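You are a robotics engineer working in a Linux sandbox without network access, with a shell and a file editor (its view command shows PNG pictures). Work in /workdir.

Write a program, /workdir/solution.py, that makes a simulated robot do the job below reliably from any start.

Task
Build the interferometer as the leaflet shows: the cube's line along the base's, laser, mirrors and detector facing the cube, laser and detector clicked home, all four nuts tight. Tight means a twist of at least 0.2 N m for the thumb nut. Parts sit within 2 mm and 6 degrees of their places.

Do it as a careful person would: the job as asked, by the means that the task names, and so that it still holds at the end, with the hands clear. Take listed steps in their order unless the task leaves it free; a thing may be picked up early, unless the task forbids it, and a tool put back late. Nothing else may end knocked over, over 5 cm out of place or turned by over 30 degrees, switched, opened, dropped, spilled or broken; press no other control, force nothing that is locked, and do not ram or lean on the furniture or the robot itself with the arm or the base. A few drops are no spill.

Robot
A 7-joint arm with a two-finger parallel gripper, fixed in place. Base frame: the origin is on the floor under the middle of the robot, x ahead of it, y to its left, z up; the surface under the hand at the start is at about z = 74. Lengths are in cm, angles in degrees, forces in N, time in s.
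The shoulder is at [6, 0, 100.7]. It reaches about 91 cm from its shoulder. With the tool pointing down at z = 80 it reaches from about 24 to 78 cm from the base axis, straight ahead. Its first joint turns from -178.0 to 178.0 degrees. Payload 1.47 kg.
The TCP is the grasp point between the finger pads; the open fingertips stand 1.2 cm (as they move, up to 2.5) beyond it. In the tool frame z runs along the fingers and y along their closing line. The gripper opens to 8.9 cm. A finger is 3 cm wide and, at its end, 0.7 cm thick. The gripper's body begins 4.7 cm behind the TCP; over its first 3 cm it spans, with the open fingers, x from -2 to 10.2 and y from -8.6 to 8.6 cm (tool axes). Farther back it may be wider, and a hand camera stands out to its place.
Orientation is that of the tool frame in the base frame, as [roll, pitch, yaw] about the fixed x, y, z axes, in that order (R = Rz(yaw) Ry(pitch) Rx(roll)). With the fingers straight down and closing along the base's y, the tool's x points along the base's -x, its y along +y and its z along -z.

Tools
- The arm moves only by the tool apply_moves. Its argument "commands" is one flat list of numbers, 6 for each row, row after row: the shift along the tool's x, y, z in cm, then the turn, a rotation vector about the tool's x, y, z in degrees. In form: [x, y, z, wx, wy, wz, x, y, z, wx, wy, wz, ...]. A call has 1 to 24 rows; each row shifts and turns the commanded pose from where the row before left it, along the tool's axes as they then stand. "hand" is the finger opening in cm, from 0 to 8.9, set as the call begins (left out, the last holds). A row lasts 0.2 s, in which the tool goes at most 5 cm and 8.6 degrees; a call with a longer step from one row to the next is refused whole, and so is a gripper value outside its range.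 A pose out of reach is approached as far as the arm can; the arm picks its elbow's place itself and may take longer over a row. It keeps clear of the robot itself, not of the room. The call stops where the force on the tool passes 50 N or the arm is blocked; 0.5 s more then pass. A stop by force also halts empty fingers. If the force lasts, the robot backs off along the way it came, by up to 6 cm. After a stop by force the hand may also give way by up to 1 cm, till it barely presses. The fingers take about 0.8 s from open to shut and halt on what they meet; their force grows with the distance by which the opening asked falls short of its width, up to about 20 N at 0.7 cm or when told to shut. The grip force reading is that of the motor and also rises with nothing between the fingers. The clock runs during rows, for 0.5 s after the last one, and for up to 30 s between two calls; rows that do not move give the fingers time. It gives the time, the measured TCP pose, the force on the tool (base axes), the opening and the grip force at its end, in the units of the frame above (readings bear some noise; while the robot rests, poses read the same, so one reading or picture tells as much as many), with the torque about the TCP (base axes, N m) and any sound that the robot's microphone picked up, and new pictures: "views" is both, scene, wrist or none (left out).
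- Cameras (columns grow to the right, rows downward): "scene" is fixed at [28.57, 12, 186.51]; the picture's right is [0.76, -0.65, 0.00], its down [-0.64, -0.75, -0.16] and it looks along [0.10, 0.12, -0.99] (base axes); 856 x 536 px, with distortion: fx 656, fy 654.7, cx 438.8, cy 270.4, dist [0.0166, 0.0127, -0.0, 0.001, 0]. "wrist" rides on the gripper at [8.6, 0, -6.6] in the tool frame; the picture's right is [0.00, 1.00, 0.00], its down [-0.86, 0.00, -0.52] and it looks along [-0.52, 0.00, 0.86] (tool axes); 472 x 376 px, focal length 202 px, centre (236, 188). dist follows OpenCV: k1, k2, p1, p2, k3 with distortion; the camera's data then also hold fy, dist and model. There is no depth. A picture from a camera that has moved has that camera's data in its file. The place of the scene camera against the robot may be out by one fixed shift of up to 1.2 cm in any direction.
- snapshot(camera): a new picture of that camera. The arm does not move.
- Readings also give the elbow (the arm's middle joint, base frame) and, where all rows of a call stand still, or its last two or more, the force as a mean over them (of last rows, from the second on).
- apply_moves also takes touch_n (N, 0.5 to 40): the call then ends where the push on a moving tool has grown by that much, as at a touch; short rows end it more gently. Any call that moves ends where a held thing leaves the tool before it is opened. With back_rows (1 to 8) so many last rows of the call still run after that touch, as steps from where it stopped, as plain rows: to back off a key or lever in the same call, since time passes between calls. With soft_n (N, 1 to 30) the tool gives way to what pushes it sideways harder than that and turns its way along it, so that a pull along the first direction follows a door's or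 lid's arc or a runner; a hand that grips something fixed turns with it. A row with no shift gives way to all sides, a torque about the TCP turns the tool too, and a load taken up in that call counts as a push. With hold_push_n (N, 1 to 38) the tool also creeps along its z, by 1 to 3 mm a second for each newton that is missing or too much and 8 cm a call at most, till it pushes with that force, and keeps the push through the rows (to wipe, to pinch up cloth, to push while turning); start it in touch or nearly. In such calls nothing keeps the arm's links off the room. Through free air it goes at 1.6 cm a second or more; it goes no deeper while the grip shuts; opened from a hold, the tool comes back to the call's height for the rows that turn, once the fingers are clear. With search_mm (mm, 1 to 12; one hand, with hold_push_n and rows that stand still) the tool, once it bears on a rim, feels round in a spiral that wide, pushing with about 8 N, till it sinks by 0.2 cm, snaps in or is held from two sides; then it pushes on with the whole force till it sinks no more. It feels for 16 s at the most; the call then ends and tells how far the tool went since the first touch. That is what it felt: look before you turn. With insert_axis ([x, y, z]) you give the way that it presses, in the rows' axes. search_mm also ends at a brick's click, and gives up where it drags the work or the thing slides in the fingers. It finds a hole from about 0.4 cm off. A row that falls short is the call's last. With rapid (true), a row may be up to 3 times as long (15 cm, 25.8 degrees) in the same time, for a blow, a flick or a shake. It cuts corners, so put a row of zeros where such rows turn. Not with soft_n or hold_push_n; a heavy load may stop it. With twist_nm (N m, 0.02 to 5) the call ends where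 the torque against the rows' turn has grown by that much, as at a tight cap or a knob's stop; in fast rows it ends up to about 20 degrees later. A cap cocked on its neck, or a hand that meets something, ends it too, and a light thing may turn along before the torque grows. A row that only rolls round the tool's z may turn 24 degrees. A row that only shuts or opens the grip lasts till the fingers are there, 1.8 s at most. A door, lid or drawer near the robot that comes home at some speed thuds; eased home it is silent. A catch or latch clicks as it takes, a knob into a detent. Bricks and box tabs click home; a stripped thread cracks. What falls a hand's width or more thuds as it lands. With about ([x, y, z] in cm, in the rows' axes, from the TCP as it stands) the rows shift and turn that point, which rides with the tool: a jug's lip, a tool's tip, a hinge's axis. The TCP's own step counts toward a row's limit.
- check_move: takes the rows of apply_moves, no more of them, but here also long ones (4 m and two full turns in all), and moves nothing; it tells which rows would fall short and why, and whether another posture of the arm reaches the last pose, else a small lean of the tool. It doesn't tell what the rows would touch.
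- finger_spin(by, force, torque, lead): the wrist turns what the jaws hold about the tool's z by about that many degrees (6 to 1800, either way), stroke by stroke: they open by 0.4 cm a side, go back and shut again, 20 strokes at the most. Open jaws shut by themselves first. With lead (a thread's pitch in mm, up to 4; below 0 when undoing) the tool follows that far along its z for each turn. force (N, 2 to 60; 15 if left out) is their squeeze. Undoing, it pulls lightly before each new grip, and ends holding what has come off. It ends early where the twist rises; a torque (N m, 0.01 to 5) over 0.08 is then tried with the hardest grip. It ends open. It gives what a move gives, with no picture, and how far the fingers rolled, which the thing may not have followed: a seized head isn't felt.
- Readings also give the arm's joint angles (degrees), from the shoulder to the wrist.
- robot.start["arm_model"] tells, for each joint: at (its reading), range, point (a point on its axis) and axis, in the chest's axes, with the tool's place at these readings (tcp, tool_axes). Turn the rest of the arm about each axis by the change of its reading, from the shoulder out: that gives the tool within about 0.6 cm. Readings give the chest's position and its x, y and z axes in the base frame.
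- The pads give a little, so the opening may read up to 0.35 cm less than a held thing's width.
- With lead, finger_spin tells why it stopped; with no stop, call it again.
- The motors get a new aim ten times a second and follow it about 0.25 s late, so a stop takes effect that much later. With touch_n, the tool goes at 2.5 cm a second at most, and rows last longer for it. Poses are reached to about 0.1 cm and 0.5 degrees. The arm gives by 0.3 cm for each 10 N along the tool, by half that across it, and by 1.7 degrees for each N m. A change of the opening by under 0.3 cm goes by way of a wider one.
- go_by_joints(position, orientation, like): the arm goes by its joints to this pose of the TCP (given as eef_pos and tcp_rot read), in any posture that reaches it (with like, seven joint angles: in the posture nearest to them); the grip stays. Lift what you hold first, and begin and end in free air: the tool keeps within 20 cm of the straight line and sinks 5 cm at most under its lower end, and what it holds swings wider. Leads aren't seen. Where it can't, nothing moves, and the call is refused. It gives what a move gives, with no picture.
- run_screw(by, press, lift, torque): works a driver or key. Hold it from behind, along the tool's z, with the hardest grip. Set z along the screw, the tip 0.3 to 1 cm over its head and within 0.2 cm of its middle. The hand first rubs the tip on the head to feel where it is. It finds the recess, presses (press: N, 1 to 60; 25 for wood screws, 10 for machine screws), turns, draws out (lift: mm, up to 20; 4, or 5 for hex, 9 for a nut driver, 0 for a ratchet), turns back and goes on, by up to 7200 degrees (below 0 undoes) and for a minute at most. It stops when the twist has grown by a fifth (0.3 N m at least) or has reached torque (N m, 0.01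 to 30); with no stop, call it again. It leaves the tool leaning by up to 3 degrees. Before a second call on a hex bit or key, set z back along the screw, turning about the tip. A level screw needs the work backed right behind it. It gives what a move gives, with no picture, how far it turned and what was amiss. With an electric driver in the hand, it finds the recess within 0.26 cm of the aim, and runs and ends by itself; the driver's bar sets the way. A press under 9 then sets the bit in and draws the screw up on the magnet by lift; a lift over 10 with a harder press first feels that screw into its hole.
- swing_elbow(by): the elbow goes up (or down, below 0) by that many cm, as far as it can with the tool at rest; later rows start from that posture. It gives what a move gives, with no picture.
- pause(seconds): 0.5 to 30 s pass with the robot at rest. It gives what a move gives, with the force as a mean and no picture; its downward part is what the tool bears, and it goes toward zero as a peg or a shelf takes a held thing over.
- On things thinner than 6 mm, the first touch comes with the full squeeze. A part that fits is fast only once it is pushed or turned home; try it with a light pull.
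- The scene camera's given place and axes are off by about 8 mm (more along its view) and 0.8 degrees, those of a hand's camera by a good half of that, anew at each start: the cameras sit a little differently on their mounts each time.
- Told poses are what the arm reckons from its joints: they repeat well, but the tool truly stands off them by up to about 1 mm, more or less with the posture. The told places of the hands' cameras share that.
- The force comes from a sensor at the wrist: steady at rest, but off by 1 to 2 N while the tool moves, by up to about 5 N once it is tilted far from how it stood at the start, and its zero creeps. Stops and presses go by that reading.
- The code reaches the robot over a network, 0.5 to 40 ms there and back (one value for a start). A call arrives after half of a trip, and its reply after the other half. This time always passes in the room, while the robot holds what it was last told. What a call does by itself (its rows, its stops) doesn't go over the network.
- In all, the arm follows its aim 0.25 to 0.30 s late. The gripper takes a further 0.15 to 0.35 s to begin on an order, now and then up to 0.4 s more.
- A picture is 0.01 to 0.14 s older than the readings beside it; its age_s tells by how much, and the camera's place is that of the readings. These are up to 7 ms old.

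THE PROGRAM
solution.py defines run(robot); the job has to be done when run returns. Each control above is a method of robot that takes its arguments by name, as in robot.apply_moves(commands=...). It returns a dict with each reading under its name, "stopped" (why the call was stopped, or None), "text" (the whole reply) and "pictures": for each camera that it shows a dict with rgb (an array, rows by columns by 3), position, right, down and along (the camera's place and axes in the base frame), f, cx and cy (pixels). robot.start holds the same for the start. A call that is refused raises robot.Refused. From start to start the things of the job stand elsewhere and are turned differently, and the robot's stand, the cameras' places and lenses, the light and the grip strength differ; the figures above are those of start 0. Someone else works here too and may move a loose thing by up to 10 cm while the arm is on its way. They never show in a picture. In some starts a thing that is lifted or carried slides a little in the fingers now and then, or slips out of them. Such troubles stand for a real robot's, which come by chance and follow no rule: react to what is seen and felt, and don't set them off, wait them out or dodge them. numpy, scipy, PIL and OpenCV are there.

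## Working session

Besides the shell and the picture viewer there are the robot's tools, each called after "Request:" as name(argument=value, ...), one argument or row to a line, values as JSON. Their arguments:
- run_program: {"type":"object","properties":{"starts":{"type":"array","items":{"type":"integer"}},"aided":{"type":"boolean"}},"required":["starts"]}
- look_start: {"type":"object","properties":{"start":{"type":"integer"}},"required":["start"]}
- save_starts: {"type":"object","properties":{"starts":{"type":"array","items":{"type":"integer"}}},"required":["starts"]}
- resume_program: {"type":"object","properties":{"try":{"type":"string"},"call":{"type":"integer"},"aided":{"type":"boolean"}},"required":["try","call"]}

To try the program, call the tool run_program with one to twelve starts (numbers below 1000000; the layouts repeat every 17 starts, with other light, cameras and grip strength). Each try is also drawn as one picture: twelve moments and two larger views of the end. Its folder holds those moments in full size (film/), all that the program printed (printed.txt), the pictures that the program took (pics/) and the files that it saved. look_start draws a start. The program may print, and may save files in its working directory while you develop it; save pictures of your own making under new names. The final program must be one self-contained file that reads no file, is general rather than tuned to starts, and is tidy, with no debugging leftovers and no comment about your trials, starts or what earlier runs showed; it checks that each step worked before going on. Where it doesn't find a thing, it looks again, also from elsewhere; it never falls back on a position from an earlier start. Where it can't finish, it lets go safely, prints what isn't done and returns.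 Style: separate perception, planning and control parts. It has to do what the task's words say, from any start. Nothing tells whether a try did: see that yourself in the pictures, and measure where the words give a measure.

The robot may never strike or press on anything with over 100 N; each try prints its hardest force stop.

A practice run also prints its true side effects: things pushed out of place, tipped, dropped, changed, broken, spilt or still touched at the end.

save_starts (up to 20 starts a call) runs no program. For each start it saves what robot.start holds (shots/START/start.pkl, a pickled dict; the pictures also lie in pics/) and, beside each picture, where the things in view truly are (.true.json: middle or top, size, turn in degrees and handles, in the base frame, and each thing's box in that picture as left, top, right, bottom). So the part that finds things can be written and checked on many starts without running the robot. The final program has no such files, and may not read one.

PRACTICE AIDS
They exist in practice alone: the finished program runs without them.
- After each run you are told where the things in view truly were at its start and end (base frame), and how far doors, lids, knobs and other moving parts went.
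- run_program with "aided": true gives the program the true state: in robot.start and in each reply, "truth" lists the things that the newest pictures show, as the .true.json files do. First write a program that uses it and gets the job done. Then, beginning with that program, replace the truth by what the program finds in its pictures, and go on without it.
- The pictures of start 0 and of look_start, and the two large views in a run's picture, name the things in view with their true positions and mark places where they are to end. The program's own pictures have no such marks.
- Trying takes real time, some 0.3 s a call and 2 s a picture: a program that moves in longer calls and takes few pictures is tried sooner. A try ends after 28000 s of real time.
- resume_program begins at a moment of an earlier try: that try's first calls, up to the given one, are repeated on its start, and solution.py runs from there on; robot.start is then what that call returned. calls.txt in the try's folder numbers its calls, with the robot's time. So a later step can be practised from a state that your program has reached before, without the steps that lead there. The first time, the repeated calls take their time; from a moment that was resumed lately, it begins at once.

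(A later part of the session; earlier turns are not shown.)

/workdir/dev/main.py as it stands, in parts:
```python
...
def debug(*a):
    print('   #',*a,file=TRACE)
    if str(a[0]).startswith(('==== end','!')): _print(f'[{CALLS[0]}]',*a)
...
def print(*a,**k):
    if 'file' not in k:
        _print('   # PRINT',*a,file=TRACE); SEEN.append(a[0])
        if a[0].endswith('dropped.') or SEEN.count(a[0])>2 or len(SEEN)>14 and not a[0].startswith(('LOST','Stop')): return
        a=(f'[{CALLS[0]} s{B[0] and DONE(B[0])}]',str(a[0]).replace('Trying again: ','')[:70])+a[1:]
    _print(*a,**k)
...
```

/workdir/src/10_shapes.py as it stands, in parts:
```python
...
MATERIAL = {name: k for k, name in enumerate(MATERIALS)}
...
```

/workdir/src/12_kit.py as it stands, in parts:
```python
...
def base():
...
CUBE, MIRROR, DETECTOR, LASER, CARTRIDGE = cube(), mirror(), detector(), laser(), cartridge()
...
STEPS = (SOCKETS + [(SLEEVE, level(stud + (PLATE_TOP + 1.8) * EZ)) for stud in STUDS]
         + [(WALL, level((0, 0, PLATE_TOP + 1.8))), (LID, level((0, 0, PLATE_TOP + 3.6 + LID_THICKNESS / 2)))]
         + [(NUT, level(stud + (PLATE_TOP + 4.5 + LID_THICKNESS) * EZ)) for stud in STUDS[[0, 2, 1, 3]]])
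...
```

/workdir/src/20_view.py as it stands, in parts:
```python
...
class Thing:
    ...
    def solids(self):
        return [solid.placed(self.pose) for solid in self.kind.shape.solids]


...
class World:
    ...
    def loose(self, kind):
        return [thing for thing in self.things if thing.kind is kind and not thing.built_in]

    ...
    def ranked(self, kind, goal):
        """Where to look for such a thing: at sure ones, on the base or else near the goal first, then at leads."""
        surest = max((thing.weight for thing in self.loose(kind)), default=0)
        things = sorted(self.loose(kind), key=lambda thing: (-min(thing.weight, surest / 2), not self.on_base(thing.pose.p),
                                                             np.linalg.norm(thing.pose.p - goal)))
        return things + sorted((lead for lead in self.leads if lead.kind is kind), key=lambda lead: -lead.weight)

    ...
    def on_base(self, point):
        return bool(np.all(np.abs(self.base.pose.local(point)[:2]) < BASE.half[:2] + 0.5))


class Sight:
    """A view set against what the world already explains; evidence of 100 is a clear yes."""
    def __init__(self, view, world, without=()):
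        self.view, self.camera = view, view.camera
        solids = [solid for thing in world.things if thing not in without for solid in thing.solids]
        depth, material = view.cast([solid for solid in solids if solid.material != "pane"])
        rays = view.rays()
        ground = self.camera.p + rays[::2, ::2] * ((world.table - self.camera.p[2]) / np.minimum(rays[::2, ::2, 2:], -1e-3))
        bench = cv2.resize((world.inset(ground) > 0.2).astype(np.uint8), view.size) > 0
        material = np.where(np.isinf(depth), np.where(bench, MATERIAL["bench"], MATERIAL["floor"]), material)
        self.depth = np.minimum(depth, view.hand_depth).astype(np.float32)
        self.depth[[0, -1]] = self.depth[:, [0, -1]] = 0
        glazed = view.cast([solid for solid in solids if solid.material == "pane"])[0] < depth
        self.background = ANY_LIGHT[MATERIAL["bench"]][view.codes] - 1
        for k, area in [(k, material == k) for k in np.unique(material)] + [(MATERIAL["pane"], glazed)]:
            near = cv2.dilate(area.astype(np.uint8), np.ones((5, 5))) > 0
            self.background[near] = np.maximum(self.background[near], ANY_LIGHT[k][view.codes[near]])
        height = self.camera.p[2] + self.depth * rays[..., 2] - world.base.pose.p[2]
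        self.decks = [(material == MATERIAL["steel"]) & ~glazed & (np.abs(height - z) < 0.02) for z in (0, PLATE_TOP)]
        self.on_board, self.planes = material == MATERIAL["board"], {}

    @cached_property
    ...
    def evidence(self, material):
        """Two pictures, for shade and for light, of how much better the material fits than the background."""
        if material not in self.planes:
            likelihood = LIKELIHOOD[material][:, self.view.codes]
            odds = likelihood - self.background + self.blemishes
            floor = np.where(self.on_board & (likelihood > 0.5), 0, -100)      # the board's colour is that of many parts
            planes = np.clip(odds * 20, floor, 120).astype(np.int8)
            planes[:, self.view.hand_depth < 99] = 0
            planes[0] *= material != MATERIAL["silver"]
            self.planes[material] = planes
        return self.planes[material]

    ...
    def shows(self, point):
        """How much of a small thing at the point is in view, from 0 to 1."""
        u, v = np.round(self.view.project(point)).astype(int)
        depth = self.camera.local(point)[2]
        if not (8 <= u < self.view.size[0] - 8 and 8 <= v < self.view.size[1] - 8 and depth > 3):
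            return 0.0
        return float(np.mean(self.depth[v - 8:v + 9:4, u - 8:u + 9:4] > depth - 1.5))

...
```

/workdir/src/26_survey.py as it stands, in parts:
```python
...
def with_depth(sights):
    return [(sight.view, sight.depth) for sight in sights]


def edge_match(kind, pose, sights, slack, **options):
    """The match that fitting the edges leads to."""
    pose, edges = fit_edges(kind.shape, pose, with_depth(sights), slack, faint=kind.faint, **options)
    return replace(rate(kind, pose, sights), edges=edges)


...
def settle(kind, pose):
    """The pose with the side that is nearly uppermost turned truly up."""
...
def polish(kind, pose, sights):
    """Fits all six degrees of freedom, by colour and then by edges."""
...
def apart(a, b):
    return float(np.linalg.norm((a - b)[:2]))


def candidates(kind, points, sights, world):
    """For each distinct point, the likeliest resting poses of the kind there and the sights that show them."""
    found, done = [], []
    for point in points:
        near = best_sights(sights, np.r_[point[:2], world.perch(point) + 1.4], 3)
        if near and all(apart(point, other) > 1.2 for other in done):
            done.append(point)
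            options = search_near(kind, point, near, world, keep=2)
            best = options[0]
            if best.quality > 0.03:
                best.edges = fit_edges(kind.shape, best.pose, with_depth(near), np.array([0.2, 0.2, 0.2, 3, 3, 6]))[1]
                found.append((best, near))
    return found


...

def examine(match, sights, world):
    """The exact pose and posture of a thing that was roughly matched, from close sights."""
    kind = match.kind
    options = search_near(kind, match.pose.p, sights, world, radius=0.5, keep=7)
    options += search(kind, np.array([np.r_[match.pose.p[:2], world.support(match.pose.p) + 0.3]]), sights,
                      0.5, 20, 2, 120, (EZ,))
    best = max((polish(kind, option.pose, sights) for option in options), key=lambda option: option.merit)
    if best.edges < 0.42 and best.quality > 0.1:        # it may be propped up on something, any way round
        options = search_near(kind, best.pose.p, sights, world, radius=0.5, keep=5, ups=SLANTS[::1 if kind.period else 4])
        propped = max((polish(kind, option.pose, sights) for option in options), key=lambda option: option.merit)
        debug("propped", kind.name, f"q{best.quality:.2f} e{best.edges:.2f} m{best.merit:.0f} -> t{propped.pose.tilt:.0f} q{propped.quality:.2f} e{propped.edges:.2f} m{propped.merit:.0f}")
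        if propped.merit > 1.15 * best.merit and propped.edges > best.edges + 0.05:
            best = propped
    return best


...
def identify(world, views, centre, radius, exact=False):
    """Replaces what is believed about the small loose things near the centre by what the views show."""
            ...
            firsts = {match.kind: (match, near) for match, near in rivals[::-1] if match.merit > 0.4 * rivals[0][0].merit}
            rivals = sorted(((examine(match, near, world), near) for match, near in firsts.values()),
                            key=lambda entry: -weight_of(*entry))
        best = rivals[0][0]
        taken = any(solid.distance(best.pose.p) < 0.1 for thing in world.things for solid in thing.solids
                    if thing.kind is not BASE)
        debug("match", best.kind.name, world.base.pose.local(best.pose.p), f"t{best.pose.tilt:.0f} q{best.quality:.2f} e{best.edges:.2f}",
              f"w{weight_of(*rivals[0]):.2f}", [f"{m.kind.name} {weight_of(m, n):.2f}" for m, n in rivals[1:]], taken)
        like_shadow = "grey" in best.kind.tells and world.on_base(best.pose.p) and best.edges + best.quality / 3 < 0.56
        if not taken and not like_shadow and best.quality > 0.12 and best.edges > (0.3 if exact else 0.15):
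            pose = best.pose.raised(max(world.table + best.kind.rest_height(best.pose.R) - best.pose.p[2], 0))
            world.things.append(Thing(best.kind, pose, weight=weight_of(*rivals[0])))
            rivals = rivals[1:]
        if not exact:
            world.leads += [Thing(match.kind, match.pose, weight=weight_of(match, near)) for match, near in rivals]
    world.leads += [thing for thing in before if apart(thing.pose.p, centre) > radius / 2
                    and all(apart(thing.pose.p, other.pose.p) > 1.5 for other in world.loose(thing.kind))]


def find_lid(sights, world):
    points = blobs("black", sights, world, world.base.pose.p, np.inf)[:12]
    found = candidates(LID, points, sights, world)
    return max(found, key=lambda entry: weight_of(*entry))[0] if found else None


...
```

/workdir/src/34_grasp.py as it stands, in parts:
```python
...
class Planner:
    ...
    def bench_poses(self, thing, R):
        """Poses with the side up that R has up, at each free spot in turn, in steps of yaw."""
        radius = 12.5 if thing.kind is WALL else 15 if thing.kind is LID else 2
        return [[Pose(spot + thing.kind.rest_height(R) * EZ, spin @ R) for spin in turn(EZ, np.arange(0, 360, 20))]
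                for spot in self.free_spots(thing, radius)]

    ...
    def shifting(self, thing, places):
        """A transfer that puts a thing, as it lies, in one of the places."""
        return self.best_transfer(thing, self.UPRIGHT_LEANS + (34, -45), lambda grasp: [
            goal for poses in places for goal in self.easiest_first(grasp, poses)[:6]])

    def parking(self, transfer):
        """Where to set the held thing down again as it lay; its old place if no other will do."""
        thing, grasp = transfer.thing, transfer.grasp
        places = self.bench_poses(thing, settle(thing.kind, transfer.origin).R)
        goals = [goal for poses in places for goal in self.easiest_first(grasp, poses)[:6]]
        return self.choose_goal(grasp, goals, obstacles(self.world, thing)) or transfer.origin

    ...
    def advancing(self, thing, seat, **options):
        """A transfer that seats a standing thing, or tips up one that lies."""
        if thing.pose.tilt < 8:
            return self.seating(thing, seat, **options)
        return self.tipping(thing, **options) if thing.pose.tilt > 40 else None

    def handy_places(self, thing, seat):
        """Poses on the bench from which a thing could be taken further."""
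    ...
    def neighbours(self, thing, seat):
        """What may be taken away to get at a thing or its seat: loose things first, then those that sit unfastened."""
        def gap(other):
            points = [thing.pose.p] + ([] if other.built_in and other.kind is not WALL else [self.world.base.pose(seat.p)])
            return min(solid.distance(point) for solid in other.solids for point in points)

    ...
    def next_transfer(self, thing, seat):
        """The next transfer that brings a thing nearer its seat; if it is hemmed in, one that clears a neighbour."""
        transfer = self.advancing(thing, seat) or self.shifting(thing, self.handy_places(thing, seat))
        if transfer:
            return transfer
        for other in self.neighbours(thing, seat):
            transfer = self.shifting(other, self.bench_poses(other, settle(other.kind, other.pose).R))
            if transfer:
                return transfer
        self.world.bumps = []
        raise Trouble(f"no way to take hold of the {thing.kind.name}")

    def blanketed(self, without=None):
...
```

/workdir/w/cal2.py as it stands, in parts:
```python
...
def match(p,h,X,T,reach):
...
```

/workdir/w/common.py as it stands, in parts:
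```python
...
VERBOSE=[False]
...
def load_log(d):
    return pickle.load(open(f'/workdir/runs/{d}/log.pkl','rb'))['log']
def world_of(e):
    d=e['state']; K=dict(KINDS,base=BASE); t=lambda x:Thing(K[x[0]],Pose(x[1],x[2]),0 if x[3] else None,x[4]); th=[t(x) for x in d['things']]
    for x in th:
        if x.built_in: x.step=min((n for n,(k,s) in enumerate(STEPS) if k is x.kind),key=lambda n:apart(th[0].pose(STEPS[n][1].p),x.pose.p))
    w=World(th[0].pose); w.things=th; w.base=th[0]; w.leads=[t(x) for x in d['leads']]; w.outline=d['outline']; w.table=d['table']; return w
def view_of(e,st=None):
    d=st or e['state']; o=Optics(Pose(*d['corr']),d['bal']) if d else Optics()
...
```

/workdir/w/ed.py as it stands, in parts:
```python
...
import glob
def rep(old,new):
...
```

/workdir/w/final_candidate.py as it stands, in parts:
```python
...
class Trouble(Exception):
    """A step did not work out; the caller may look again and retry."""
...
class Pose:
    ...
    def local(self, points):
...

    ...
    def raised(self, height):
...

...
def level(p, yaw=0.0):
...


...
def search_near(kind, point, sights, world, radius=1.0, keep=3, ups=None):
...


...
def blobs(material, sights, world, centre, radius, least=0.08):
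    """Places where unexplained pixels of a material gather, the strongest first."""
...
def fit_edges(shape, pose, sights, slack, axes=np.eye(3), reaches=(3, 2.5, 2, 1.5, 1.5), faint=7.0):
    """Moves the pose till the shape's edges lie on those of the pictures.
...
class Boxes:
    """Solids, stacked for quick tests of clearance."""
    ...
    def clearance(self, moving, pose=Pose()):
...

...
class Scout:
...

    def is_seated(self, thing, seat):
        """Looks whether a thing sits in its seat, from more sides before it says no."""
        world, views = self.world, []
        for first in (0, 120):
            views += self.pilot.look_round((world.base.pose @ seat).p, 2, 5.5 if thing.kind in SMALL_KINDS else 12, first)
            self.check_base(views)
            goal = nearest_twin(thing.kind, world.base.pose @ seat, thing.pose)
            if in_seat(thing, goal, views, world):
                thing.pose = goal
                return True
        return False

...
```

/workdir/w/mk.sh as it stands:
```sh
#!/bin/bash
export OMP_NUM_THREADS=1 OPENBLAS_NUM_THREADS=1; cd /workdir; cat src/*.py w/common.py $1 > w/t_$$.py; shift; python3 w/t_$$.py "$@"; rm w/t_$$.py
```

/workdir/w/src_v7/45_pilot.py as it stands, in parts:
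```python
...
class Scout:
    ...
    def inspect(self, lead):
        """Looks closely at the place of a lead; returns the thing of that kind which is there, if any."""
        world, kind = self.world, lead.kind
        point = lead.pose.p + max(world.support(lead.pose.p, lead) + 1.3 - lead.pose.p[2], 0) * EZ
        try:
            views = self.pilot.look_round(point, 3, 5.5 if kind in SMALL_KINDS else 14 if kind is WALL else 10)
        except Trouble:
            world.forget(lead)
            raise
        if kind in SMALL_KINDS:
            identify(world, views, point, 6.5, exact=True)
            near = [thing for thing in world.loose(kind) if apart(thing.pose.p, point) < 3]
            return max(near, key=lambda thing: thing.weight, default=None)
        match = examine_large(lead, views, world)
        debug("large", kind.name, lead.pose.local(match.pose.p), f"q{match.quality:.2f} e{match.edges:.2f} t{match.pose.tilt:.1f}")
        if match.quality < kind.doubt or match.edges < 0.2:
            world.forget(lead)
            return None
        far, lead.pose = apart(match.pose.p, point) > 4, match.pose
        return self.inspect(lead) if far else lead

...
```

```bash
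cd /workdir; cp -r src w/src_v7b; PYTHONPATH=w python3 - <<'E'
from ed import *
rep('''        transfer = self.advancing(thing, seat) or self.shifting(thing, self.handy_places(thing, seat))
        if transfer:
            return transfer
        for other in self.neighbours(thing, seat):
            transfer = self.shifting(other, self.bench_poses(other, settle(other.kind, other.pose).R))
            if transfer:
                return transfer
        self.world.bumps = []
        raise Trouble(f"no way to take hold of the {thing.kind.name}")
''','''        transfer = self.advancing(thing, seat) or self.shifting(thing, self.handy_places(thing, seat))
        propped = settle(thing.kind, thing.pose).gap(thing.pose)[1] > 8
        for other in [thing] * propped + self.neighbours(thing, seat):
            transfer = transfer or self.clearing(other)
        if not transfer:
            self.world.bumps = []
            raise Trouble(f"no way to take hold of the {thing.kind.name}")
        return transfer
''')
rep('''    def parking(self, transfer):''','''    def clearing(self, thing):
        """A transfer that takes a thing out into the open; one that is propped up is laid flat if the grasp allows."""
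        flat_down = settle(thing.kind, thing.pose)
        transfer = self.shifting(thing, self.bench_poses(thing, flat_down.R))
        if not transfer and flat_down.gap(thing.pose)[1] > 3:
            transfer = self.shifting(thing, self.bench_poses(thing, thing.pose.R))
        return transfer

    def parking(self, transfer):''')
rep('''        self.on_board, self.planes = material == MATERIAL["board"], {}
''','''        self.on_rims = (material == MATERIAL["steel"]) & (height > 0.02)
        self.on_board, self.planes = material == MATERIAL["board"], {}
''')
rep('''            odds = likelihood - self.background + self.blemishes
''','''            odds = likelihood - self.background + self.blemishes
            odds += 1.5 * self.on_rims * (material == MATERIAL["black"])      # the sockets' rims are nearly as dark
''')
E
cat > w/d242c.py <<'E'
VERBOSE[0]=True
L=load_log('024_start242'); pt=np.array([61.3,-7.2,77.7])
for calls in ((105,107,109),(111,113,115)):
    E3=[e for e in L if e['call'] in calls]
    W=world_of(E3[0]); V=[view_of(e) for e in E3]
    S=[Sight(v,W,W.loose(MIRROR)) for v in V]
    P=level(pt-[0,0,0.05],-116+180); P.p+=0.2*P.R[:,0]
    m=polish(MIRROR,P,S); m=polish(MIRROR,m.pose,S); print(W.base.pose.local(m.pose.p),m.pose.yaw,m.pose.tilt,m.quality,m.edges,m.score)
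    print('blobs',W.base.pose.local(blobs('black',S,W,pt,6.5)))
    identify(W,V,pt,6.5 if calls[0]==105 else 14,calls[0]==105)
E
w/mk.sh w/d242c.py; cat w/t_survey.py
```

```text
[ 7.35 -0.34  1.83] 58.82487555648003 20.869389324405326 0.1902128775888047 0.5667797793451481 793.764189453125
blobs [[ 7.31 -0.9   0.  ]
 [ 3.71  1.1   0.  ]
 [ 2.51 -2.1   0.  ]
 [ 4.51 -6.1   0.  ]]
propped cartridge q0.16 e0.24 m386 -> t115 q0.11 e0.23 m268
propped sleeve q0.28 e0.18 m511 -> t84 q0.25 e0.18 m481
match sleeve [5.15 1.15 0.3 ] t82 q0.28 e0.18 w1.14 ['cartridge 0.85'] False
propped cartridge q0.12 e0.14 m254 -> t107 q0.11 e0.15 m238
propped sleeve q0.15 e0.12 m274 -> t82 q0.14 e0.18 m300
match sleeve [9.33 1.42 0.55] t81 q0.15 e0.12 w0.56 ['cartridge 0.52'] False
propped sleeve q0.13 e0.17 m267 -> t90 q0.16 e0.24 m351
propped cartridge q0.15 e0.26 m366 -> t110 q0.11 e0.29 m279
match cartridge [ 5.01 -2.07  0.75] t120 q0.15 e0.26 w0.77 ['sleeve 0.74'] False
match cartridge [ 0.51 -2.53  1.1 ] t90 q0.06 e0.21 w0.37 [] False
match cartridge [ 5.07 -4.55  1.1 ] t90 q0.07 e0.22 w0.36 [] False
[ 7.36 -0.35  1.8 ] 60.20580494683928 19.80707965547814 0.05955201132463811 0.6788702252170082 131.06503540039063
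blobs [[ 7.71 -1.3   0.  ]
 [ 4.11  0.3   0.  ]
 [ 4.91 -5.7   0.  ]
 [ 4.91 -3.3   0.  ]]
match nut [16.86 -6.82 -0.5 ] t0 q0.98 e0.59 w11.69 ['laser 1.85', 'cartridge 1.08', 'wave plate 0.99'] False
match sleeve [  6.94 -14.09   0.  ] t0 q0.80 e0.66 w7.60 [] False
match sleeve [5.13 1.18 0.8 ] t90 q0.37 e0.26 w1.78 ['cartridge 1.28', 'cartridge 1.27'] False
match sleeve [ 5.16 -1.67  0.8 ] t90 q0.25 e0.30 w1.30 [] False
match sleeve [0.49 0.24 0.8 ] t90 q0.19 e0.36 w1.22 ['cartridge 0.59'] False
match sleeve [ 5.15 -4.39  0.8 ] t90 q0.15 e0.25 w0.79 ['sleeve 0.56', 'cartridge 0.53', 'cartridge 0.48'] False
match sleeve [-2.47  1.23  0.8 ] t90 q0.09 e0.16 w0.56 ['cartridge 0.30'] False
match sleeve [ 1.19 -1.85  0.8 ] t90 q0.10 e0.24 w0.56 [] False
match sleeve [9.36 0.12 0.4 ] t90 q0.13 e0.16 w0.53 [] False
match sleeve [-7.42 -2.39  0.8 ] t90 q0.06 e0.16 w0.36 [] False
match sleeve [ 9.41 -5.85  0.4 ] t90 q0.05 e0.14 w0.22 ['cartridge 0.17'] False
# survey regression: for each truth thing: S=in things, L<rank>=only a lead, MISSING; plus false things
for s in map(int,sys.argv[1:]):
    T=truth_world(s); V,W=load_world(s); t0=time.time()
    W.things=[t for t in T.things if t.kind not in SMALL_KINDS]
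    identify(W,V['survey'],W.base.pose.p,np.inf); out=[]
    for t in T.things:
        if t.kind in SMALL_KINDS and not any(apart(o.pose.p,t.pose.p)<1.5 for o in W.loose(t.kind)):
            r=[k for k,o in enumerate(W.ranked(t.kind,W.base.pose.p)) if apart(o.pose.p,t.pose.p)<2]
            out.append(f"{t.kind.name[:4]}:{'L%d'%r[0] if r else 'MISSING'}@{W.support(t.pose.p)-W.table:.1f}")
    S=None
    for t in T.things:
        if t.kind in SMALL_KINDS and W.support(t.pose.p)-W.table>0.7:
            out+=[f'({t.kind.name[:4]} {o.weight:.1f})' for o in W.loose(t.kind) if apart(o.pose.p,t.pose.p)<1.5]
    false=[f'{o.kind.name[:4]}{o.weight:.1f}' for o in W.things if o.kind in SMALL_KINDS and not any(apart(o.pose.p,t.pose.p)<1.5 for t in T.loose(o.kind))]
    print(s,round(time.time()-t0),' '.join(out),'| false',' '.join(false),flush=True)
```

```bash
cd /workdir; cat > w/d242c.py <<'E'
VERBOSE[0]=True
L=load_log('024_start242'); pt=np.array([61.3,-7.2,77.7])
for calls in ((105,107,109),(111,113,115),(257,259,261)):
    E3=[e for e in L if e['call'] in calls]
    W=world_of(E3[0]); V=[view_of(e) for e in E3]
    S=[Sight(v,W,W.loose(MIRROR)) for v in V]
    for p in ([7.31,-0.9,0],[7.4,0.1,0]):
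        p=W.base.pose(p)
        o=search_near(MIRROR,p,S,W,keep=2)[0]; e=fit_edges(MIRROR.shape, o.pose, with_depth(S), np.array([0.2, 0.2, 0.2, 3, 3, 6]))[1]
        print('rough',W.base.pose.local(o.pose.p),o.pose.tilt,o.quality,e)
        t=time.time(); m=examine(o,S,W); print(' exact',W.base.pose.local(m.pose.p),m.pose.yaw,m.pose.tilt,m.quality,m.edges,time.time()-t)
E
w/mk.sh w/d242c.py
```

```text
rough [ 7.51 -0.24  1.4 ] 0.0 0.053576378299142066 0.3002461967260211
 exact [ 7.35 -0.34  1.83] 58.81424410271247 20.657340366280984 0.1927963852342482 0.5649077524448309 0.2673923969268799
rough [ 7.75 -0.36  1.4 ] 180.0 -0.017230259307681232 0.33141431617555056
 exact [ 7.35 -0.34  1.83] 58.82466636731868 20.634298872469376 0.1935932714679356 0.5615926536499057 0.27968335151672363
rough [ 7.71 -0.34  1.4 ] 0.0 -0.0612934154038303 0.40906072443037717
 exact [ 7.37 -0.35  1.8 ] 60.12455255004987 19.862899052411965 0.06263754723811008 0.6790138848785885 0.2763059139251709
rough [ 7.49 -0.95  1.3 ] 89.99999999999999 -0.16755815324316448 0.3230493740294382
 exact [ 7.37 -0.35  1.8 ] 60.132559526690954 19.839827975695265 0.06072221361742239 0.679459966227626 0.2682154178619385
rough [ 7.86 -0.17  1.4 ] 0.0 -0.034578359527019285 0.482707687175082
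 exact [ 7.35 -0.34  1.78] 59.437379788483675 19.389692127337106 0.06827488846754669 0.5623398094744531 0.2651865482330322
rough [ 7.54 -0.6   1.3 ] 89.99999999999999 -0.1415786517973271 0.27395596931898014
 exact [ 7.35 -0.34  1.79] 59.01028618416355 19.613103456730755 0.06789411246838167 0.5609408637550856 0.30185532569885254
```

```bash
cd /workdir; PYTHONPATH=w python3 - <<'E'
from ed import *
rep('''        self.on_rims = (material == MATERIAL["steel"]) & (height > 0.02)
        self.on_board, self.planes = material == MATERIAL["board"], {}
''','''        self.on_steel = (material == MATERIAL["steel"]) & ~glazed
        self.on_board, self.planes = material == MATERIAL["board"], {}
''')
rep('''            odds += 1.5 * self.on_rims * (material == MATERIAL["black"])      # the sockets' rims are nearly as dark
''','''            odds += 1.5 * self.on_steel * (material == MATERIAL["black"])     # steel in the shade is nearly as dark
''')
rep('''        like_shadow = "grey" in best.kind.tells and world.on_base(best.pose.p) and best.edges + best.quality / 3 < 0.56
''','''        like_shadow = ({"grey", "black"} & set(best.kind.tells) and world.on_base(best.pose.p)
                       and best.edges + best.quality / 3 < 0.56)
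''')
E
w/mk.sh w/d242c.py
cat > w/d242d.py <<'E'
VERBOSE[0]=True
L=load_log('024_start242'); pt=np.array([61.3,-7.2,77.7])
for calls in ((105,107,109),(111,113,115),(257,259,261)):
    E3=[e for e in L if e['call'] in calls]
    W=world_of(E3[0]); V=[view_of(e) for e in E3]
    print(calls); identify(W,V,pt,6.5 if calls[0]==105 else 14,calls[0]==105)
    print([(t.weight,W.base.pose.local(t.pose.p)) for t in W.ranked(MIRROR,pt)])
E
w/mk.sh w/d242d.py | grep -v "propped\|match [sc]"
```

```text
rough [ 7.86 -0.28  1.4 ] 180.0 0.09117152545120372 0.3104993453516053
 exact [ 7.35 -0.34  1.83] 58.890783446124296 20.643552810034752 0.2906244614092508 0.5658139689824554 0.2608301639556885
rough [ 7.75 -0.33  1.4 ] 180.0 0.07651950605132266 0.3215336790395017
 exact [ 7.35 -0.34  1.83] 58.83351639968923 20.85083036004983 0.28671209393706376 0.5660260900443069 0.25167369842529297
rough [ 7.7  -0.36  1.4 ] 0.0 0.016520265216688538 0.4086029105087247
 exact [ 7.37 -0.35  1.8 ] 60.18843966121622 19.832153364457643 0.14382601349805377 0.678873226694 0.24510860443115234
rough [ 7.43 -0.93  1.3 ] 89.99999999999999 -0.07895208325070088 0.32508784296662685
 exact [ 7.37 -0.35  1.8 ] 60.20775707316489 19.87986241401679 0.14329597188788804 0.6808309729830382 0.25315046310424805
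rough [ 6.99 -0.58  1.3 ] 89.99999999999999 -0.010029915390110859 0.29713051089640935
 exact [ 6.16 -0.24  1.25] -53.25236097461862 179.99997965222565 0.026611480601909186 0.1988394363033826 0.2631397247314453
rough [ 7.9 -0.5  1.4] 180.0 -0.0032947620361297404 0.29060690350633417
 exact [ 7.35 -0.35  1.79] 58.180451365378886 19.805745371028376 0.1421624432621458 0.5539135048462486 0.24493050575256348
(105, 107, 109)
match mirror [ 7.76 -0.34  1.4 ] t180 q0.08 e0.32 w0.44 [] False
[(np.float64(9.782032678507987), array([-26.08,  -1.48,  -0.7 ])), (np.float64(4.033203453902555), array([-21.02, -19.54,  -0.7 ]))]
(111, 113, 115)
match nut [16.86 -6.82 -0.5 ] t0 q0.98 e0.59 w11.69 ['laser 1.85', 'cartridge 1.08', 'wave plate 0.99'] False
[(np.float64(9.782032678507987), array([-26.08,  -1.48,  -0.7 ])), (np.float64(4.033203453902555), array([-21.02, -19.54,  -0.7 ])), (np.float64(0.5582637391865205), array([3.91, 0.87, 0.7 ])), (np.float64(0.4675276087467071), array([5.16, 0.44, 1.1 ]))]
(257, 259, 261)
match nut [16.87 -6.79 -0.5 ] t0 q0.89 e0.61 w12.01 ['laser 0.77'] False
[(np.float64(3.510710373428905), array([-20.28,   2.81,  -0.4 ]))]
```

```bash
cd /workdir; PYTHONPATH=w python3 - <<'E'
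from ed import *
rep('''            options = search_near(kind, point, near, world, keep=2)
            best = options[0]
''','''            best = search_near(kind, point, near, world, keep=2)[0]
            if kind is MIRROR and world.on_base(point):     # among the dark rims only a close fit tells
                best = examine(best, near, world)
''')
rep("odds += 1.5 * self.on_steel * (material == MATERIAL[\"black\"])     #","odds += 2 * self.on_steel * (material == MATERIAL[\"black\"])       #")
E
w/mk.sh w/d242d.py | grep -v "propped\|match [sc]"
cat > w/d_fp.py <<'E'
# false mirrors on the base, and in_seat on empty / filled mirror sockets
for run in sys.argv[1:]:
    L=load_log(run); G=[]
    for e in L:
        if e['state'] and ('is_seated' in e['tag'] or 'strays' in e['tag']):
            if G and e['call']-G[-1][-1]['call']<=4: G[-1].append(e)
            else: G.append([e])
    out=[]; seat_out=[]
    for g in G[:4]:
        W=world_of(g[0]); V=[view_of(e) for e in g]; W.things=[t for t in W.things if t.built_in or not W.on_base(t.pose.p) or t is W.base or True]
        S=[Sight(v,W) for v in V]
        for m,near in candidates(MIRROR,[p for p in blobs('black',S,W,W.base.pose.p,12)[:6] if W.on_base(p)],S,W):
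            out.append(f'q{m.quality:.2f}e{m.edges:.2f}'+('!!' if m.edges+m.quality/3>0.5 else ''))
        for k in (1,2):
            goal=W.base.pose@STEPS[k][1]; there=[t for t in W.things if t.kind is MIRROR and apart(t.pose.p,goal.p)<1]
            th=there[0] if there else Thing(MIRROR,goal); S=[Sight(v,W,[th]) for v in V]
            if max(s.shows(goal.p) for s in S)<0.5: continue
            fits=[edge_match(MIRROR,goal.raised(h),S,np.array([.1,.1,.15,4,4,4])) for h in (0,.3,.6,1)]
            m=max(fits,key=lambda f:f.edges-0.1*f.pose.gap(goal)[0])
            seat_out.append(f"{'IN' if there else 'empty'} q{m.quality:.2f}e{m.edges:.2f}")
    print(run,' '.join(out),'\n   ',' '.join(seat_out),flush=True)
E
(w/mk.sh w/d_fp.py 022_start200 022_start201 022_start202 022_start203 022_start204 022_start205 > w/o1.txt &  w/mk.sh w/d_fp.py 022_start206 022_start207 022_start208 022_start209 022_start210 022_start211 > w/o2.txt; wait); cat w/o1.txt w/o2.txt
```

```text
(105, 107, 109)
match mirror [ 7.35 -0.34  1.83] t21 q0.36 e0.57 w3.06 [] False
match mirror [3.79 0.66 0.03] t89 q0.19 e0.25 w1.22 [] False
[(np.float64(9.782032678507987), array([-26.08,  -1.48,  -0.7 ])), (np.float64(3.062985319463817), array([ 7.35, -0.34,  1.83])), (np.float64(4.033203453902555), array([-21.02, -19.54,  -0.7 ]))]
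(111, 113, 115)
match nut [16.86 -6.82 -0.5 ] t0 q0.98 e0.59 w11.69 ['laser 1.85', 'cartridge 1.08', 'wave plate 0.99'] False
match mirror [3.49 1.3  0.07] t75 q0.24 e0.29 w1.64 [] False
match mirror [ 2.86 -0.36 -0.08] t82 q0.13 e0.28 w1.16 [] True
match mirror [ 7.15 -0.84  1.01] t79 q0.05 e0.32 w0.27 [] False
[(np.float64(9.782032678507987), array([-26.08,  -1.48,  -0.7 ])), (np.float64(4.033203453902555), array([-21.02, -19.54,  -0.7 ])), (np.float64(1.705315836661237), array([3.77, 0.85, 0.06])), (np.float64(1.7040639034307627), array([ 3.87,  1.29, -0.28])), (np.float64(1.6442544643519859), array([3.49, 1.3 , 0.07])), (np.float64(1.4619537045225073), array([4.81, 1.28, 0.29])), (np.float64(1.1574971990285008), array([ 2.86, -0.36, -0.08])), (np.float64(0.2673371178184887), array([ 7.15, -0.84,  1.01]))]
(257, 259, 261)
match nut [16.87 -6.79 -0.5 ] t0 q0.89 e0.61 w12.01 ['laser 0.77'] False
match mirror [ 7.35 -0.34  1.79] t20 q0.21 e0.56 w2.29 ['mirror 0.94'] False
[(np.float64(2.285729711469355), array([ 7.35, -0.34,  1.79])), (np.float64(3.510710373428905), array([-20.28,   2.81,  -0.4 ])), (np.float64(1.0711119249253542), array([ 3.74,  1.28, -0.27])), (np.float64(0.937206230528069), array([ 6.82, -0.14,  0.67]))]
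022_start200 q0.23e0.48!! q0.11e0.38 q0.25e0.42 q0.09e0.42 q0.19e0.30 q0.05e0.35 q0.26e0.35 q0.07e0.65!! q0.26e0.44!! q0.32e0.25 q0.17e0.40 q0.18e0.30 q0.18e0.32 
    empty q-0.56e0.32 empty q-0.42e0.34 IN q0.50e0.63 empty q-0.63e0.29 IN q0.36e0.70 IN q0.40e0.65 IN q0.32e0.63
022_start201 q0.17e0.55!! q0.14e0.40 q0.12e0.44 q0.14e0.42 q0.29e0.56!! q0.22e0.39 q0.12e0.47!! q0.08e0.51!! q0.20e0.48!! q0.29e0.53!! q0.18e0.30 q0.10e0.69!! 
    empty q-0.53e0.29 empty q-0.30e0.36 IN q0.50e0.60 empty q-0.60e0.29 IN q0.41e0.68 IN q0.40e0.61 IN q0.39e0.69 IN q0.40e0.72
022_start202 q0.17e0.37 q0.07e0.29 q0.15e0.36 q0.04e0.28 q0.16e0.33 q0.04e0.52!! q0.05e0.52!! q0.09e0.57!! q0.27e0.32 q0.19e0.61!! q0.18e0.41 q0.13e0.24 q0.16e0.37 q0.05e0.31 q0.16e0.28 q0.19e0.34 
    empty q-0.51e0.23 empty q-0.43e0.37 IN q0.46e0.49 empty q-0.67e0.24 IN q0.27e0.50 IN q0.35e0.58 IN q0.36e0.50 IN q0.28e0.52
022_start203 q0.24e0.53!! q0.05e0.42 q0.04e0.31 q0.07e0.32 q0.25e0.30 q0.18e0.32 q0.16e0.40 q0.06e0.59!! q0.12e0.67!! q0.19e0.46!! q0.18e0.39 q0.03e0.29 q0.27e0.55!! q0.14e0.27 q0.18e0.36 q0.12e0.40 q0.27e0.40 
    empty q-0.61e0.30 empty q-0.31e0.31 IN q0.37e0.55 empty q-0.50e0.24 IN q0.35e0.67 IN q0.36e0.58 IN q0.30e0.61 IN q0.20e0.57
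022_start204 q0.22e0.47!! q0.25e0.43!! q0.10e0.37 q0.07e0.44 q0.19e0.43 q0.05e0.41 q0.17e0.43 q0.16e0.49!! q0.10e0.42 q0.19e0.57!! q0.20e0.55!! q0.16e0.36 q0.14e0.56!! 
    empty q-0.60e0.26 empty q-0.37e0.35 IN q0.49e0.59 empty q-0.60e0.25 IN q0.30e0.60 IN q0.38e0.55 IN q0.34e0.63 IN q0.19e0.57
022_start205 q0.23e0.55!! q0.19e0.00 q0.13e0.37 q0.16e0.31 q0.19e0.32 q0.09e0.29 q0.08e0.52!! q0.16e0.35 q0.16e0.50!! q0.19e0.46!! q0.14e0.40 q0.17e0.75!! q0.23e0.42!! q0.20e0.26 q0.14e0.62!! q0.19e0.38 q0.22e0.54!! 
    empty q-0.54e0.22 empty q-0.33e0.32 IN q0.37e0.53 empty q-0.58e0.23 IN q0.35e0.59 IN q0.36e0.55 IN q0.31e0.56 IN q0.17e0.53
022_start206 q0.22e0.47!! q0.08e0.40 q0.04e0.32 q0.07e0.39 q0.08e0.39 q0.22e0.38 q0.06e0.62!! q0.14e0.47!! q0.17e0.47!! q0.23e0.22 q0.16e0.71!! q0.05e0.39 q0.19e0.30 q0.15e0.34 q0.15e0.33 q0.08e0.57!! 
    empty q-0.54e0.17 empty q-0.29e0.30 IN q0.50e0.61 empty q-0.54e0.21 IN q0.34e0.61 IN q0.34e0.54 IN q0.21e0.55 IN q0.23e0.55
022_start207 q0.14e0.62!! q0.15e0.55!! q0.04e0.45 q0.03e0.53!! q0.15e0.32 q0.15e0.25 q0.04e0.61!! q0.04e0.46 q0.18e0.31 q0.17e0.55!! q0.21e0.47!! q0.23e0.51!! q0.19e0.54!! q0.14e0.26 q0.10e0.29 q0.09e0.30 q0.08e0.34 q0.07e0.26 
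    empty q-0.60e0.28 empty q-0.36e0.34 IN q0.39e0.60 empty q-0.54e0.24 IN q0.33e0.62 IN q0.37e0.68 IN q0.32e0.74 IN q0.29e0.57
022_start208 q0.26e0.42!! q0.25e0.41 q0.11e0.45 q0.09e0.33 q0.04e0.60!! q0.21e0.46!! q0.20e0.37 q0.17e0.43 q0.27e0.40 q0.28e0.33 q0.24e0.42 q0.24e0.46!! 
    empty q-0.59e0.29 empty q-0.31e0.33 IN q0.49e0.58 empty q-0.62e0.25 IN q0.33e0.62 IN q0.32e0.51 IN q0.30e0.54 IN q0.25e0.53
022_start209 q0.20e0.57!! q0.19e0.50!! q0.08e0.41 q0.04e0.41 q0.06e0.38 q0.20e0.34 q0.26e0.45!! q0.22e0.39 q0.07e0.47 q0.18e0.32 q0.10e0.50!! q0.17e0.54!! q0.22e0.35 q0.20e0.56!! q0.12e0.51!! q0.13e0.56!! 
    empty q-0.57e0.30 empty q-0.33e0.37 IN q0.45e0.64 empty q-0.64e0.28 IN q0.42e0.63 IN q0.42e0.62 IN q0.33e0.57 IN q0.31e0.64
022_start210 q0.26e0.34 q0.06e0.39 q0.07e0.37 q0.20e0.35 q0.06e0.60!! q0.08e0.56!! q0.28e0.39 q0.10e0.43 q0.23e0.43!! q0.25e0.35 q0.20e0.54!! q0.14e0.48!! q0.21e0.27 q0.21e0.42 q0.07e0.53!! 
    empty q-0.53e0.22 empty q-0.30e0.33 IN q0.48e0.66 empty q-0.59e0.23 IN q0.34e0.58 IN q0.38e0.54 IN q0.30e0.64 IN q0.22e0.63
022_start211 q0.21e0.36 q0.04e0.54!! q0.12e0.28 q0.10e0.31 q0.11e0.51!! q0.13e0.46!! q0.14e0.34 q0.18e0.40 q0.20e0.29 q0.15e0.32 q0.10e0.61!! 
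    empty q-0.62e0.29 empty q-0.39e0.28 IN q0.37e0.51 empty q-0.57e0.24 IN q0.33e0.64 IN q0.31e0.56 IN q0.25e0.62 IN q0.14e0.50
```

```bash
cd /workdir; PYTHONPATH=w python3 - <<'E'
from ed import *
rep('''def examine(match, sights, world):
    """The exact pose and posture of a thing that was roughly matched, from close sights."""
    kind = match.kind
''','''def best_polished(options, sights, world):
    """The best that polishing makes of the matches; a pose that has strayed into the base is taken back."""
    base, own = Boxes(world.base.solids[:2]), Boxes(options[0].kind.shape.solids)
    polished = [polish(option.kind, option.pose, sights) for option in options]
    return max((new if base.clearance(own, new.pose) > -0.35 else old for old, new in zip(options, polished)),
               key=lambda match: match.merit)


def examine(match, sights, world):
    """The exact pose and posture of a thing that was roughly matched, from close sights."""
    kind = match.kind
''')
rep('''    best = max((polish(kind, option.pose, sights) for option in options), key=lambda option: option.merit)
''','''    best = best_polished(options, sights, world)
''')
rep('''        propped = max((polish(kind, option.pose, sights) for option in options), key=lambda option: option.merit)
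''','''        propped = best_polished(options, sights, world)
''')
E
w/mk.sh w/d242d.py | grep -v "propped\|match [sc]"
sed -i "s/out.append(f'q{m.quality:.2f}e{m.edges:.2f}'+('!!' if m.edges+m.quality\/3>0.5 else ''))/out.append(f'q{m.quality:.2f}e{m.edges:.2f}'+(f'!!{W.base.pose.local(m.pose.p).round(1)}t{m.pose.tilt:.0f}' if m.edges+m.quality\/3>0.5 else ''))/; s/,'\\\\n   ',' '.join(seat_out)//" w/d_fp.py
(w/mk.sh w/d_fp.py 022_start200 022_start201 022_start202 022_start203 022_start204 022_start205 > w/o1.txt &  w/mk.sh w/d_fp.py 022_start206 022_start207 022_start208 022_start209 022_start210 022_start211 > w/o2.txt; wait); cat w/o1.txt w/o2.txt
```

```text
(105, 107, 109)
match mirror [ 7.35 -0.34  1.83] t21 q0.36 e0.57 w3.06 [] False
[(np.float64(9.782032678507987), array([-26.08,  -1.48,  -0.7 ])), (np.float64(3.062985319463817), array([ 7.35, -0.34,  1.83])), (np.float64(4.033203453902555), array([-21.02, -19.54,  -0.7 ]))]
(111, 113, 115)
match nut [16.86 -6.82 -0.5 ] t0 q0.98 e0.59 w11.69 ['laser 1.85', 'cartridge 1.08', 'wave plate 0.99'] False
match mirror [ 6.92 -0.84  1.3 ] t90 q0.05 e0.28 w0.26 [] False
[(np.float64(9.782032678507987), array([-26.08,  -1.48,  -0.7 ])), (np.float64(4.033203453902555), array([-21.02, -19.54,  -0.7 ])), (np.float64(1.5136937976469278), array([3.83, 0.74, 0.37])), (np.float64(1.1767635570815196), array([4.13, 0.84, 0.5 ])), (np.float64(1.0810644556199371), array([4.04, 1.5 , 1.62])), (np.float64(0.8939447860296049), array([3.96, 1.22, 1.16])), (np.float64(0.25840832472505654), array([ 6.92, -0.84,  1.3 ]))]
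(257, 259, 261)
match nut [16.87 -6.79 -0.5 ] t0 q0.89 e0.61 w12.01 ['laser 0.77'] False
match mirror [ 7.35 -0.34  1.79] t20 q0.21 e0.56 w2.29 ['mirror 0.81'] False
match mirror [3.06 1.03 0.38] t90 q0.13 e0.34 w0.93 [] True
[(np.float64(2.285729711469355), array([ 7.35, -0.34,  1.79])), (np.float64(3.510710373428905), array([-20.28,   2.81,  -0.4 ])), (np.float64(0.9344254025027876), array([3.06, 1.03, 0.38])), (np.float64(0.8102889040964522), array([6.52, 0.02, 0.75]))]
022_start200 q0.23e0.48!![2.9 2.8 0.7]t99 q0.11e0.38 q0.20e0.53!![2.7 2.8 0.5]t90 q0.09e0.34 q0.05e0.35 q0.20e0.32 q0.07e0.65!![2.7 5.8 1.4]t0 q0.26e0.44!![3.1 2.8 1.5]t81 q0.31e0.33 q0.17e0.40 q0.18e0.30 q0.18e0.32
022_start201 q0.17e0.55!![2.8 2.8 0.7]t83 q0.09e0.41 q0.08e0.51!![ 3.2 -3.1  1.5]t164 q0.20e0.44!![2.6 2.7 1.4]t79 q0.22e0.39 q0.10e0.38 q0.20e0.48!![ 2.8 -3.4  1.1]t90 q0.29e0.53!![2.8 2.5 0.6]t90 q0.18e0.30 q0.10e0.69!![ 7.5 -0.   1.3]t0
022_start202 q0.13e0.29 q0.04e0.29 q0.15e0.36 q0.04e0.28 q0.04e0.52!![7.4 0.1 1.3]t4 q0.05e0.52!![7.4 0.1 1.3]t2 q0.09e0.57!![2.6 5.6 1.4]t6 q0.21e0.48!![3.3 2.7 1.4]t134 q0.21e0.52!![3.3 2.7 1.4]t134 q0.04e0.24 q0.13e0.24 q0.13e0.28 q0.09e0.35 q0.07e0.27
022_start203 q0.24e0.53!![2.7 2.7 0.6]t86 q0.05e0.42 q0.21e0.25 q0.12e0.23 q0.15e0.28 q0.06e0.59!![2.6 5.6 1.4]t6 q0.12e0.67!![ 7.4 -0.   1.4]t0 q0.19e0.46!![2.7 3.  0.8]t76 q0.08e0.55!![2.6 0.5 0.5]t97 q0.27e0.55!![ 2.7 -3.5  0.9]t89 q0.18e0.23 q0.03e0.28 q0.27e0.40
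022_start204 q0.15e0.51!![2.8 2.8 0.9]t86 q0.25e0.43!![-1.2 -1.4  2. ]t123 q0.11e0.37 q0.05e0.41 q0.07e0.53!![2.4 4.6 0.7]t90 q0.13e0.37 q0.19e0.57!![2.9 2.5 0.5]t90 q0.20e0.55!![ 2.9 -3.4  1. ]t90 q0.16e0.36 q0.14e0.56!![7.4 0.1 1.4]t0
022_start205 q0.18e0.52!![2.8 3.1 1.4]t104 q0.19e0.00 q0.21e0.29 q0.19e0.32 q0.09e0.29 q0.08e0.52!![7.5 0.  1.4]t0 q0.06e0.54!![2.7 5.8 1.4]t0 q0.17e0.57!![3.1 2.7 1.5]t134 q0.13e0.35 q0.05e0.32 q0.15e0.57!![ 2.7 -3.7  0.7]t94 q0.23e0.42!![ 2.9 -3.4  1. ]t90 q0.16e0.26 q0.14e0.62!![2.8 3.7 1.2]t90 q0.12e0.28 q0.22e0.54!![2.9 2.6 0.5]t94
022_start206 q0.20e0.40 q0.19e0.33 q0.06e0.62!![ 7.2 -0.   1.3]t8 q0.06e0.54!![2.6 5.8 1.4]t0 q0.17e0.47!![3.3 2.8 1.5]t131 q0.08e0.25 q0.16e0.71!![ 2.8 -3.9  0.6]t93 q0.17e0.26 q0.15e0.34 q0.15e0.33 q0.08e0.57!![2.5 5.7 1.4]t7
022_start207 q0.14e0.62!![2.8 2.7 0.7]t78 q0.15e0.55!![2.7 2.9 0.6]t86 q0.04e0.45 q0.03e0.53!![ 2.7 -2.9  1.1]t109 q0.08e0.26 q0.15e0.25 q0.04e0.61!![ 7.4 -0.   1.4]t0 q0.06e0.33 q0.07e0.68!![2.7 5.8 1.4]t0 q0.10e0.27 q0.23e0.51!![2.8 3.  0.9]t76 q0.21e0.52!![3.  2.8 1.4]t135 q0.05e0.37 q0.10e0.29 q0.06e0.38 q0.08e0.34 q0.07e0.26
022_start208 q0.23e0.46!![2.7 2.8 0.5]t90 q0.22e0.46!![2.7 2.8 0.4]t90 q0.08e0.37 q0.04e0.60!![ 7.4 -0.   1.3]t0 q0.15e0.42 q0.05e0.50!![2.6 5.8 1.4]t0 q0.06e0.28 q0.27e0.40 q0.28e0.33 q0.24e0.42 q0.24e0.46!![6.3 0.5 1.5]t94
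022_start209 q0.15e0.51!![2.8 2.9 0.6]t90 q0.11e0.49!![3.  3.4 1.3]t89 q0.05e0.51!![ 2.7 -2.9  1.2]t72 q0.06e0.61!![2.6 5.7 1.4]t0 q0.20e0.44!![2.4 2.7 0.8]t88 q0.22e0.39 q0.17e0.54!![ 2.8 -3.5  0.8]t86 q0.22e0.35 q0.20e0.56!![2.9 3.1 1.3]t97 q0.12e0.51!![7.2 0.2 1.6]t8 q0.13e0.56!![7.4 0.1 1.4]t0
022_start210 q0.22e0.27 q0.06e0.27 q0.06e0.60!![7.2 0.  1.3]t7 q0.08e0.56!![2.5 5.8 1.4]t0 q0.18e0.28 q0.07e0.46 q0.18e0.29 q0.18e0.28 q0.20e0.54!![ 2.7 -3.5  1. ]t90 q0.14e0.48!![2.9 3.6 0.9]t92 q0.21e0.27 q0.21e0.42 q0.07e0.53!![7.2 0.2 1.6]t6
022_start211 q0.15e0.30 q0.07e0.25 q0.06e0.29 q0.07e0.41 q0.06e0.22 q0.18e0.40 q0.20e0.29 q0.15e0.32 q0.10e0.61!![7.4 0.  1.4]t0
```

```bash
cd /workdir; cp w/src_v7b/20_view.py src/20_view.py; PYTHONPATH=w python3 - <<'E'
from ed import *
rep('''        like_shadow = ({"grey", "black"} & set(best.kind.tells) and world.on_base(best.pose.p)
                       and best.edges + best.quality / 3 < 0.56)
''','''        like_shadow = "grey" in best.kind.tells and world.on_base(best.pose.p) and best.edges + best.quality / 3 < 0.56
''')
rep('''            if kind is MIRROR and world.on_base(point):     # among the dark rims only a close fit tells
                best = examine(best, near, world)
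''','')
rep('''def find_lid(sights, world):''','''def find_by_edges(kind, point, views, world):
    """A thing that fell onto the base near the point, where its colours may tell little; None if nothing fits well."""
    sights = [Sight(view, world) for view in views]
    points = [point] + [peak for tell in kind.tells for peak in blobs(tell, sights, world, point, 6.5)[:4]]
    solids = world.base.solids[:2] + [solid for thing in world.things if thing is not world.base for solid in thing.solids]
    fits = [examine(search_near(kind, place, sights, world)[0], sights, world) for place in points]
    debug("by edges", [f"{world.base.pose.local(fit.pose.p)} t{fit.pose.tilt:.0f} q{fit.quality:.2f} e{fit.edges:.2f}" for fit in fits])
    fits = [fit for fit in fits if fit.edges + fit.quality / 3 > 0.47 and fit.quality > -0.15
            and Boxes(solids).clearance(Boxes(kind.shape.solids), fit.pose) > -0.3]
    return max(fits, key=lambda fit: fit.edges + fit.quality / 3, default=None)


def find_lid(sights, world):''')
rep('''            near = [thing for thing in world.loose(kind) if apart(thing.pose.p, point) < 3]
            return max(near, key=lambda thing: thing.weight, default=None)
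''','''            fell_on_base = lead.weight == np.inf and world.on_base(point)
            if fell_on_base and all(apart(thing.pose.p, point) > 6.5 for thing in world.loose(kind)):
                match = find_by_edges(kind, point, views, world)
                world.things += [Thing(kind, match.pose, weight=np.inf)] if match else []
            near = [thing for thing in world.loose(kind) if apart(thing.pose.p, point) < 3]
            return max(near, key=lambda thing: thing.weight, default=None)
''')
E
grep -n "weight" src/45_pilot.py src/50_build.py src/20_view.py | grep -v "^src/20_view.py:2[0-9][0-9]" | head -20; cat dev/exp_drop3.py
```

```text
src/45_pilot.py:150:            fell_on_base = lead.weight == np.inf and world.on_base(point)
src/45_pilot.py:153:                world.things += [Thing(kind, match.pose, weight=np.inf)] if match else []
src/45_pilot.py:155:            return max(near, key=lambda thing: thing.weight, default=None)
src/50_build.py:172:            thing.weight = np.inf
src/20_view.py:120:    weight: float = 0.0         # how strongly the pictures speak for it
src/20_view.py:165:        surest = max((thing.weight for thing in self.loose(kind)), default=0)
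src/20_view.py:166:        things = sorted(self.loose(kind), key=lambda thing: (-min(thing.weight, surest / 2), not self.on_base(thing.pose.p),
src/20_view.py:168:        return things + sorted((lead for lead in self.leads if lead.kind is kind), key=lambda lead: -lead.weight)

def EXPERIMENT(b):
    rnd=np.random.default_rng(int(abs(b.world.base.pose.p[0]*1e4)))
    plan=set(map(int,rnd.choice(10,3,replace=False)))|{int(rnd.integers(10,14)),int(rnd.integers(16,20))}|({int(rnd.integers(14,16))} if rnd.random()<0.4 else set()); along0=Arm.carry_along
    def along(s,path,end):
        st=DONE(b)
        if s.held and st in plan and (s.held.final or rnd.random()<0.4):
            plan.discard(st); path=np.linspace(path[0],path[-1],30); pts=np.array([s.kinematics.forward(q)[0].p for q in path]); k=int(rnd.integers(3,29))
            along0(s,path[:k+1],s.kinematics.forward(path[k])[0]); debug('!drop',s.held.thing.kind.name,b.world.base.pose.local((s.tool@s.held.grasp.tool.inv()).p).round(0))
            way=(pts[-1]-pts[k])*(1,1,0); s.glide(s.tool.shifted(min(8,np.linalg.norm(way))*unit(way)),2.2,hand=min(s.width+2,8.8)); s.set_hand(0); raise Trouble('dropped')
        return along0(s,path,end)
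    Arm.carry_along=along; b.build()
```

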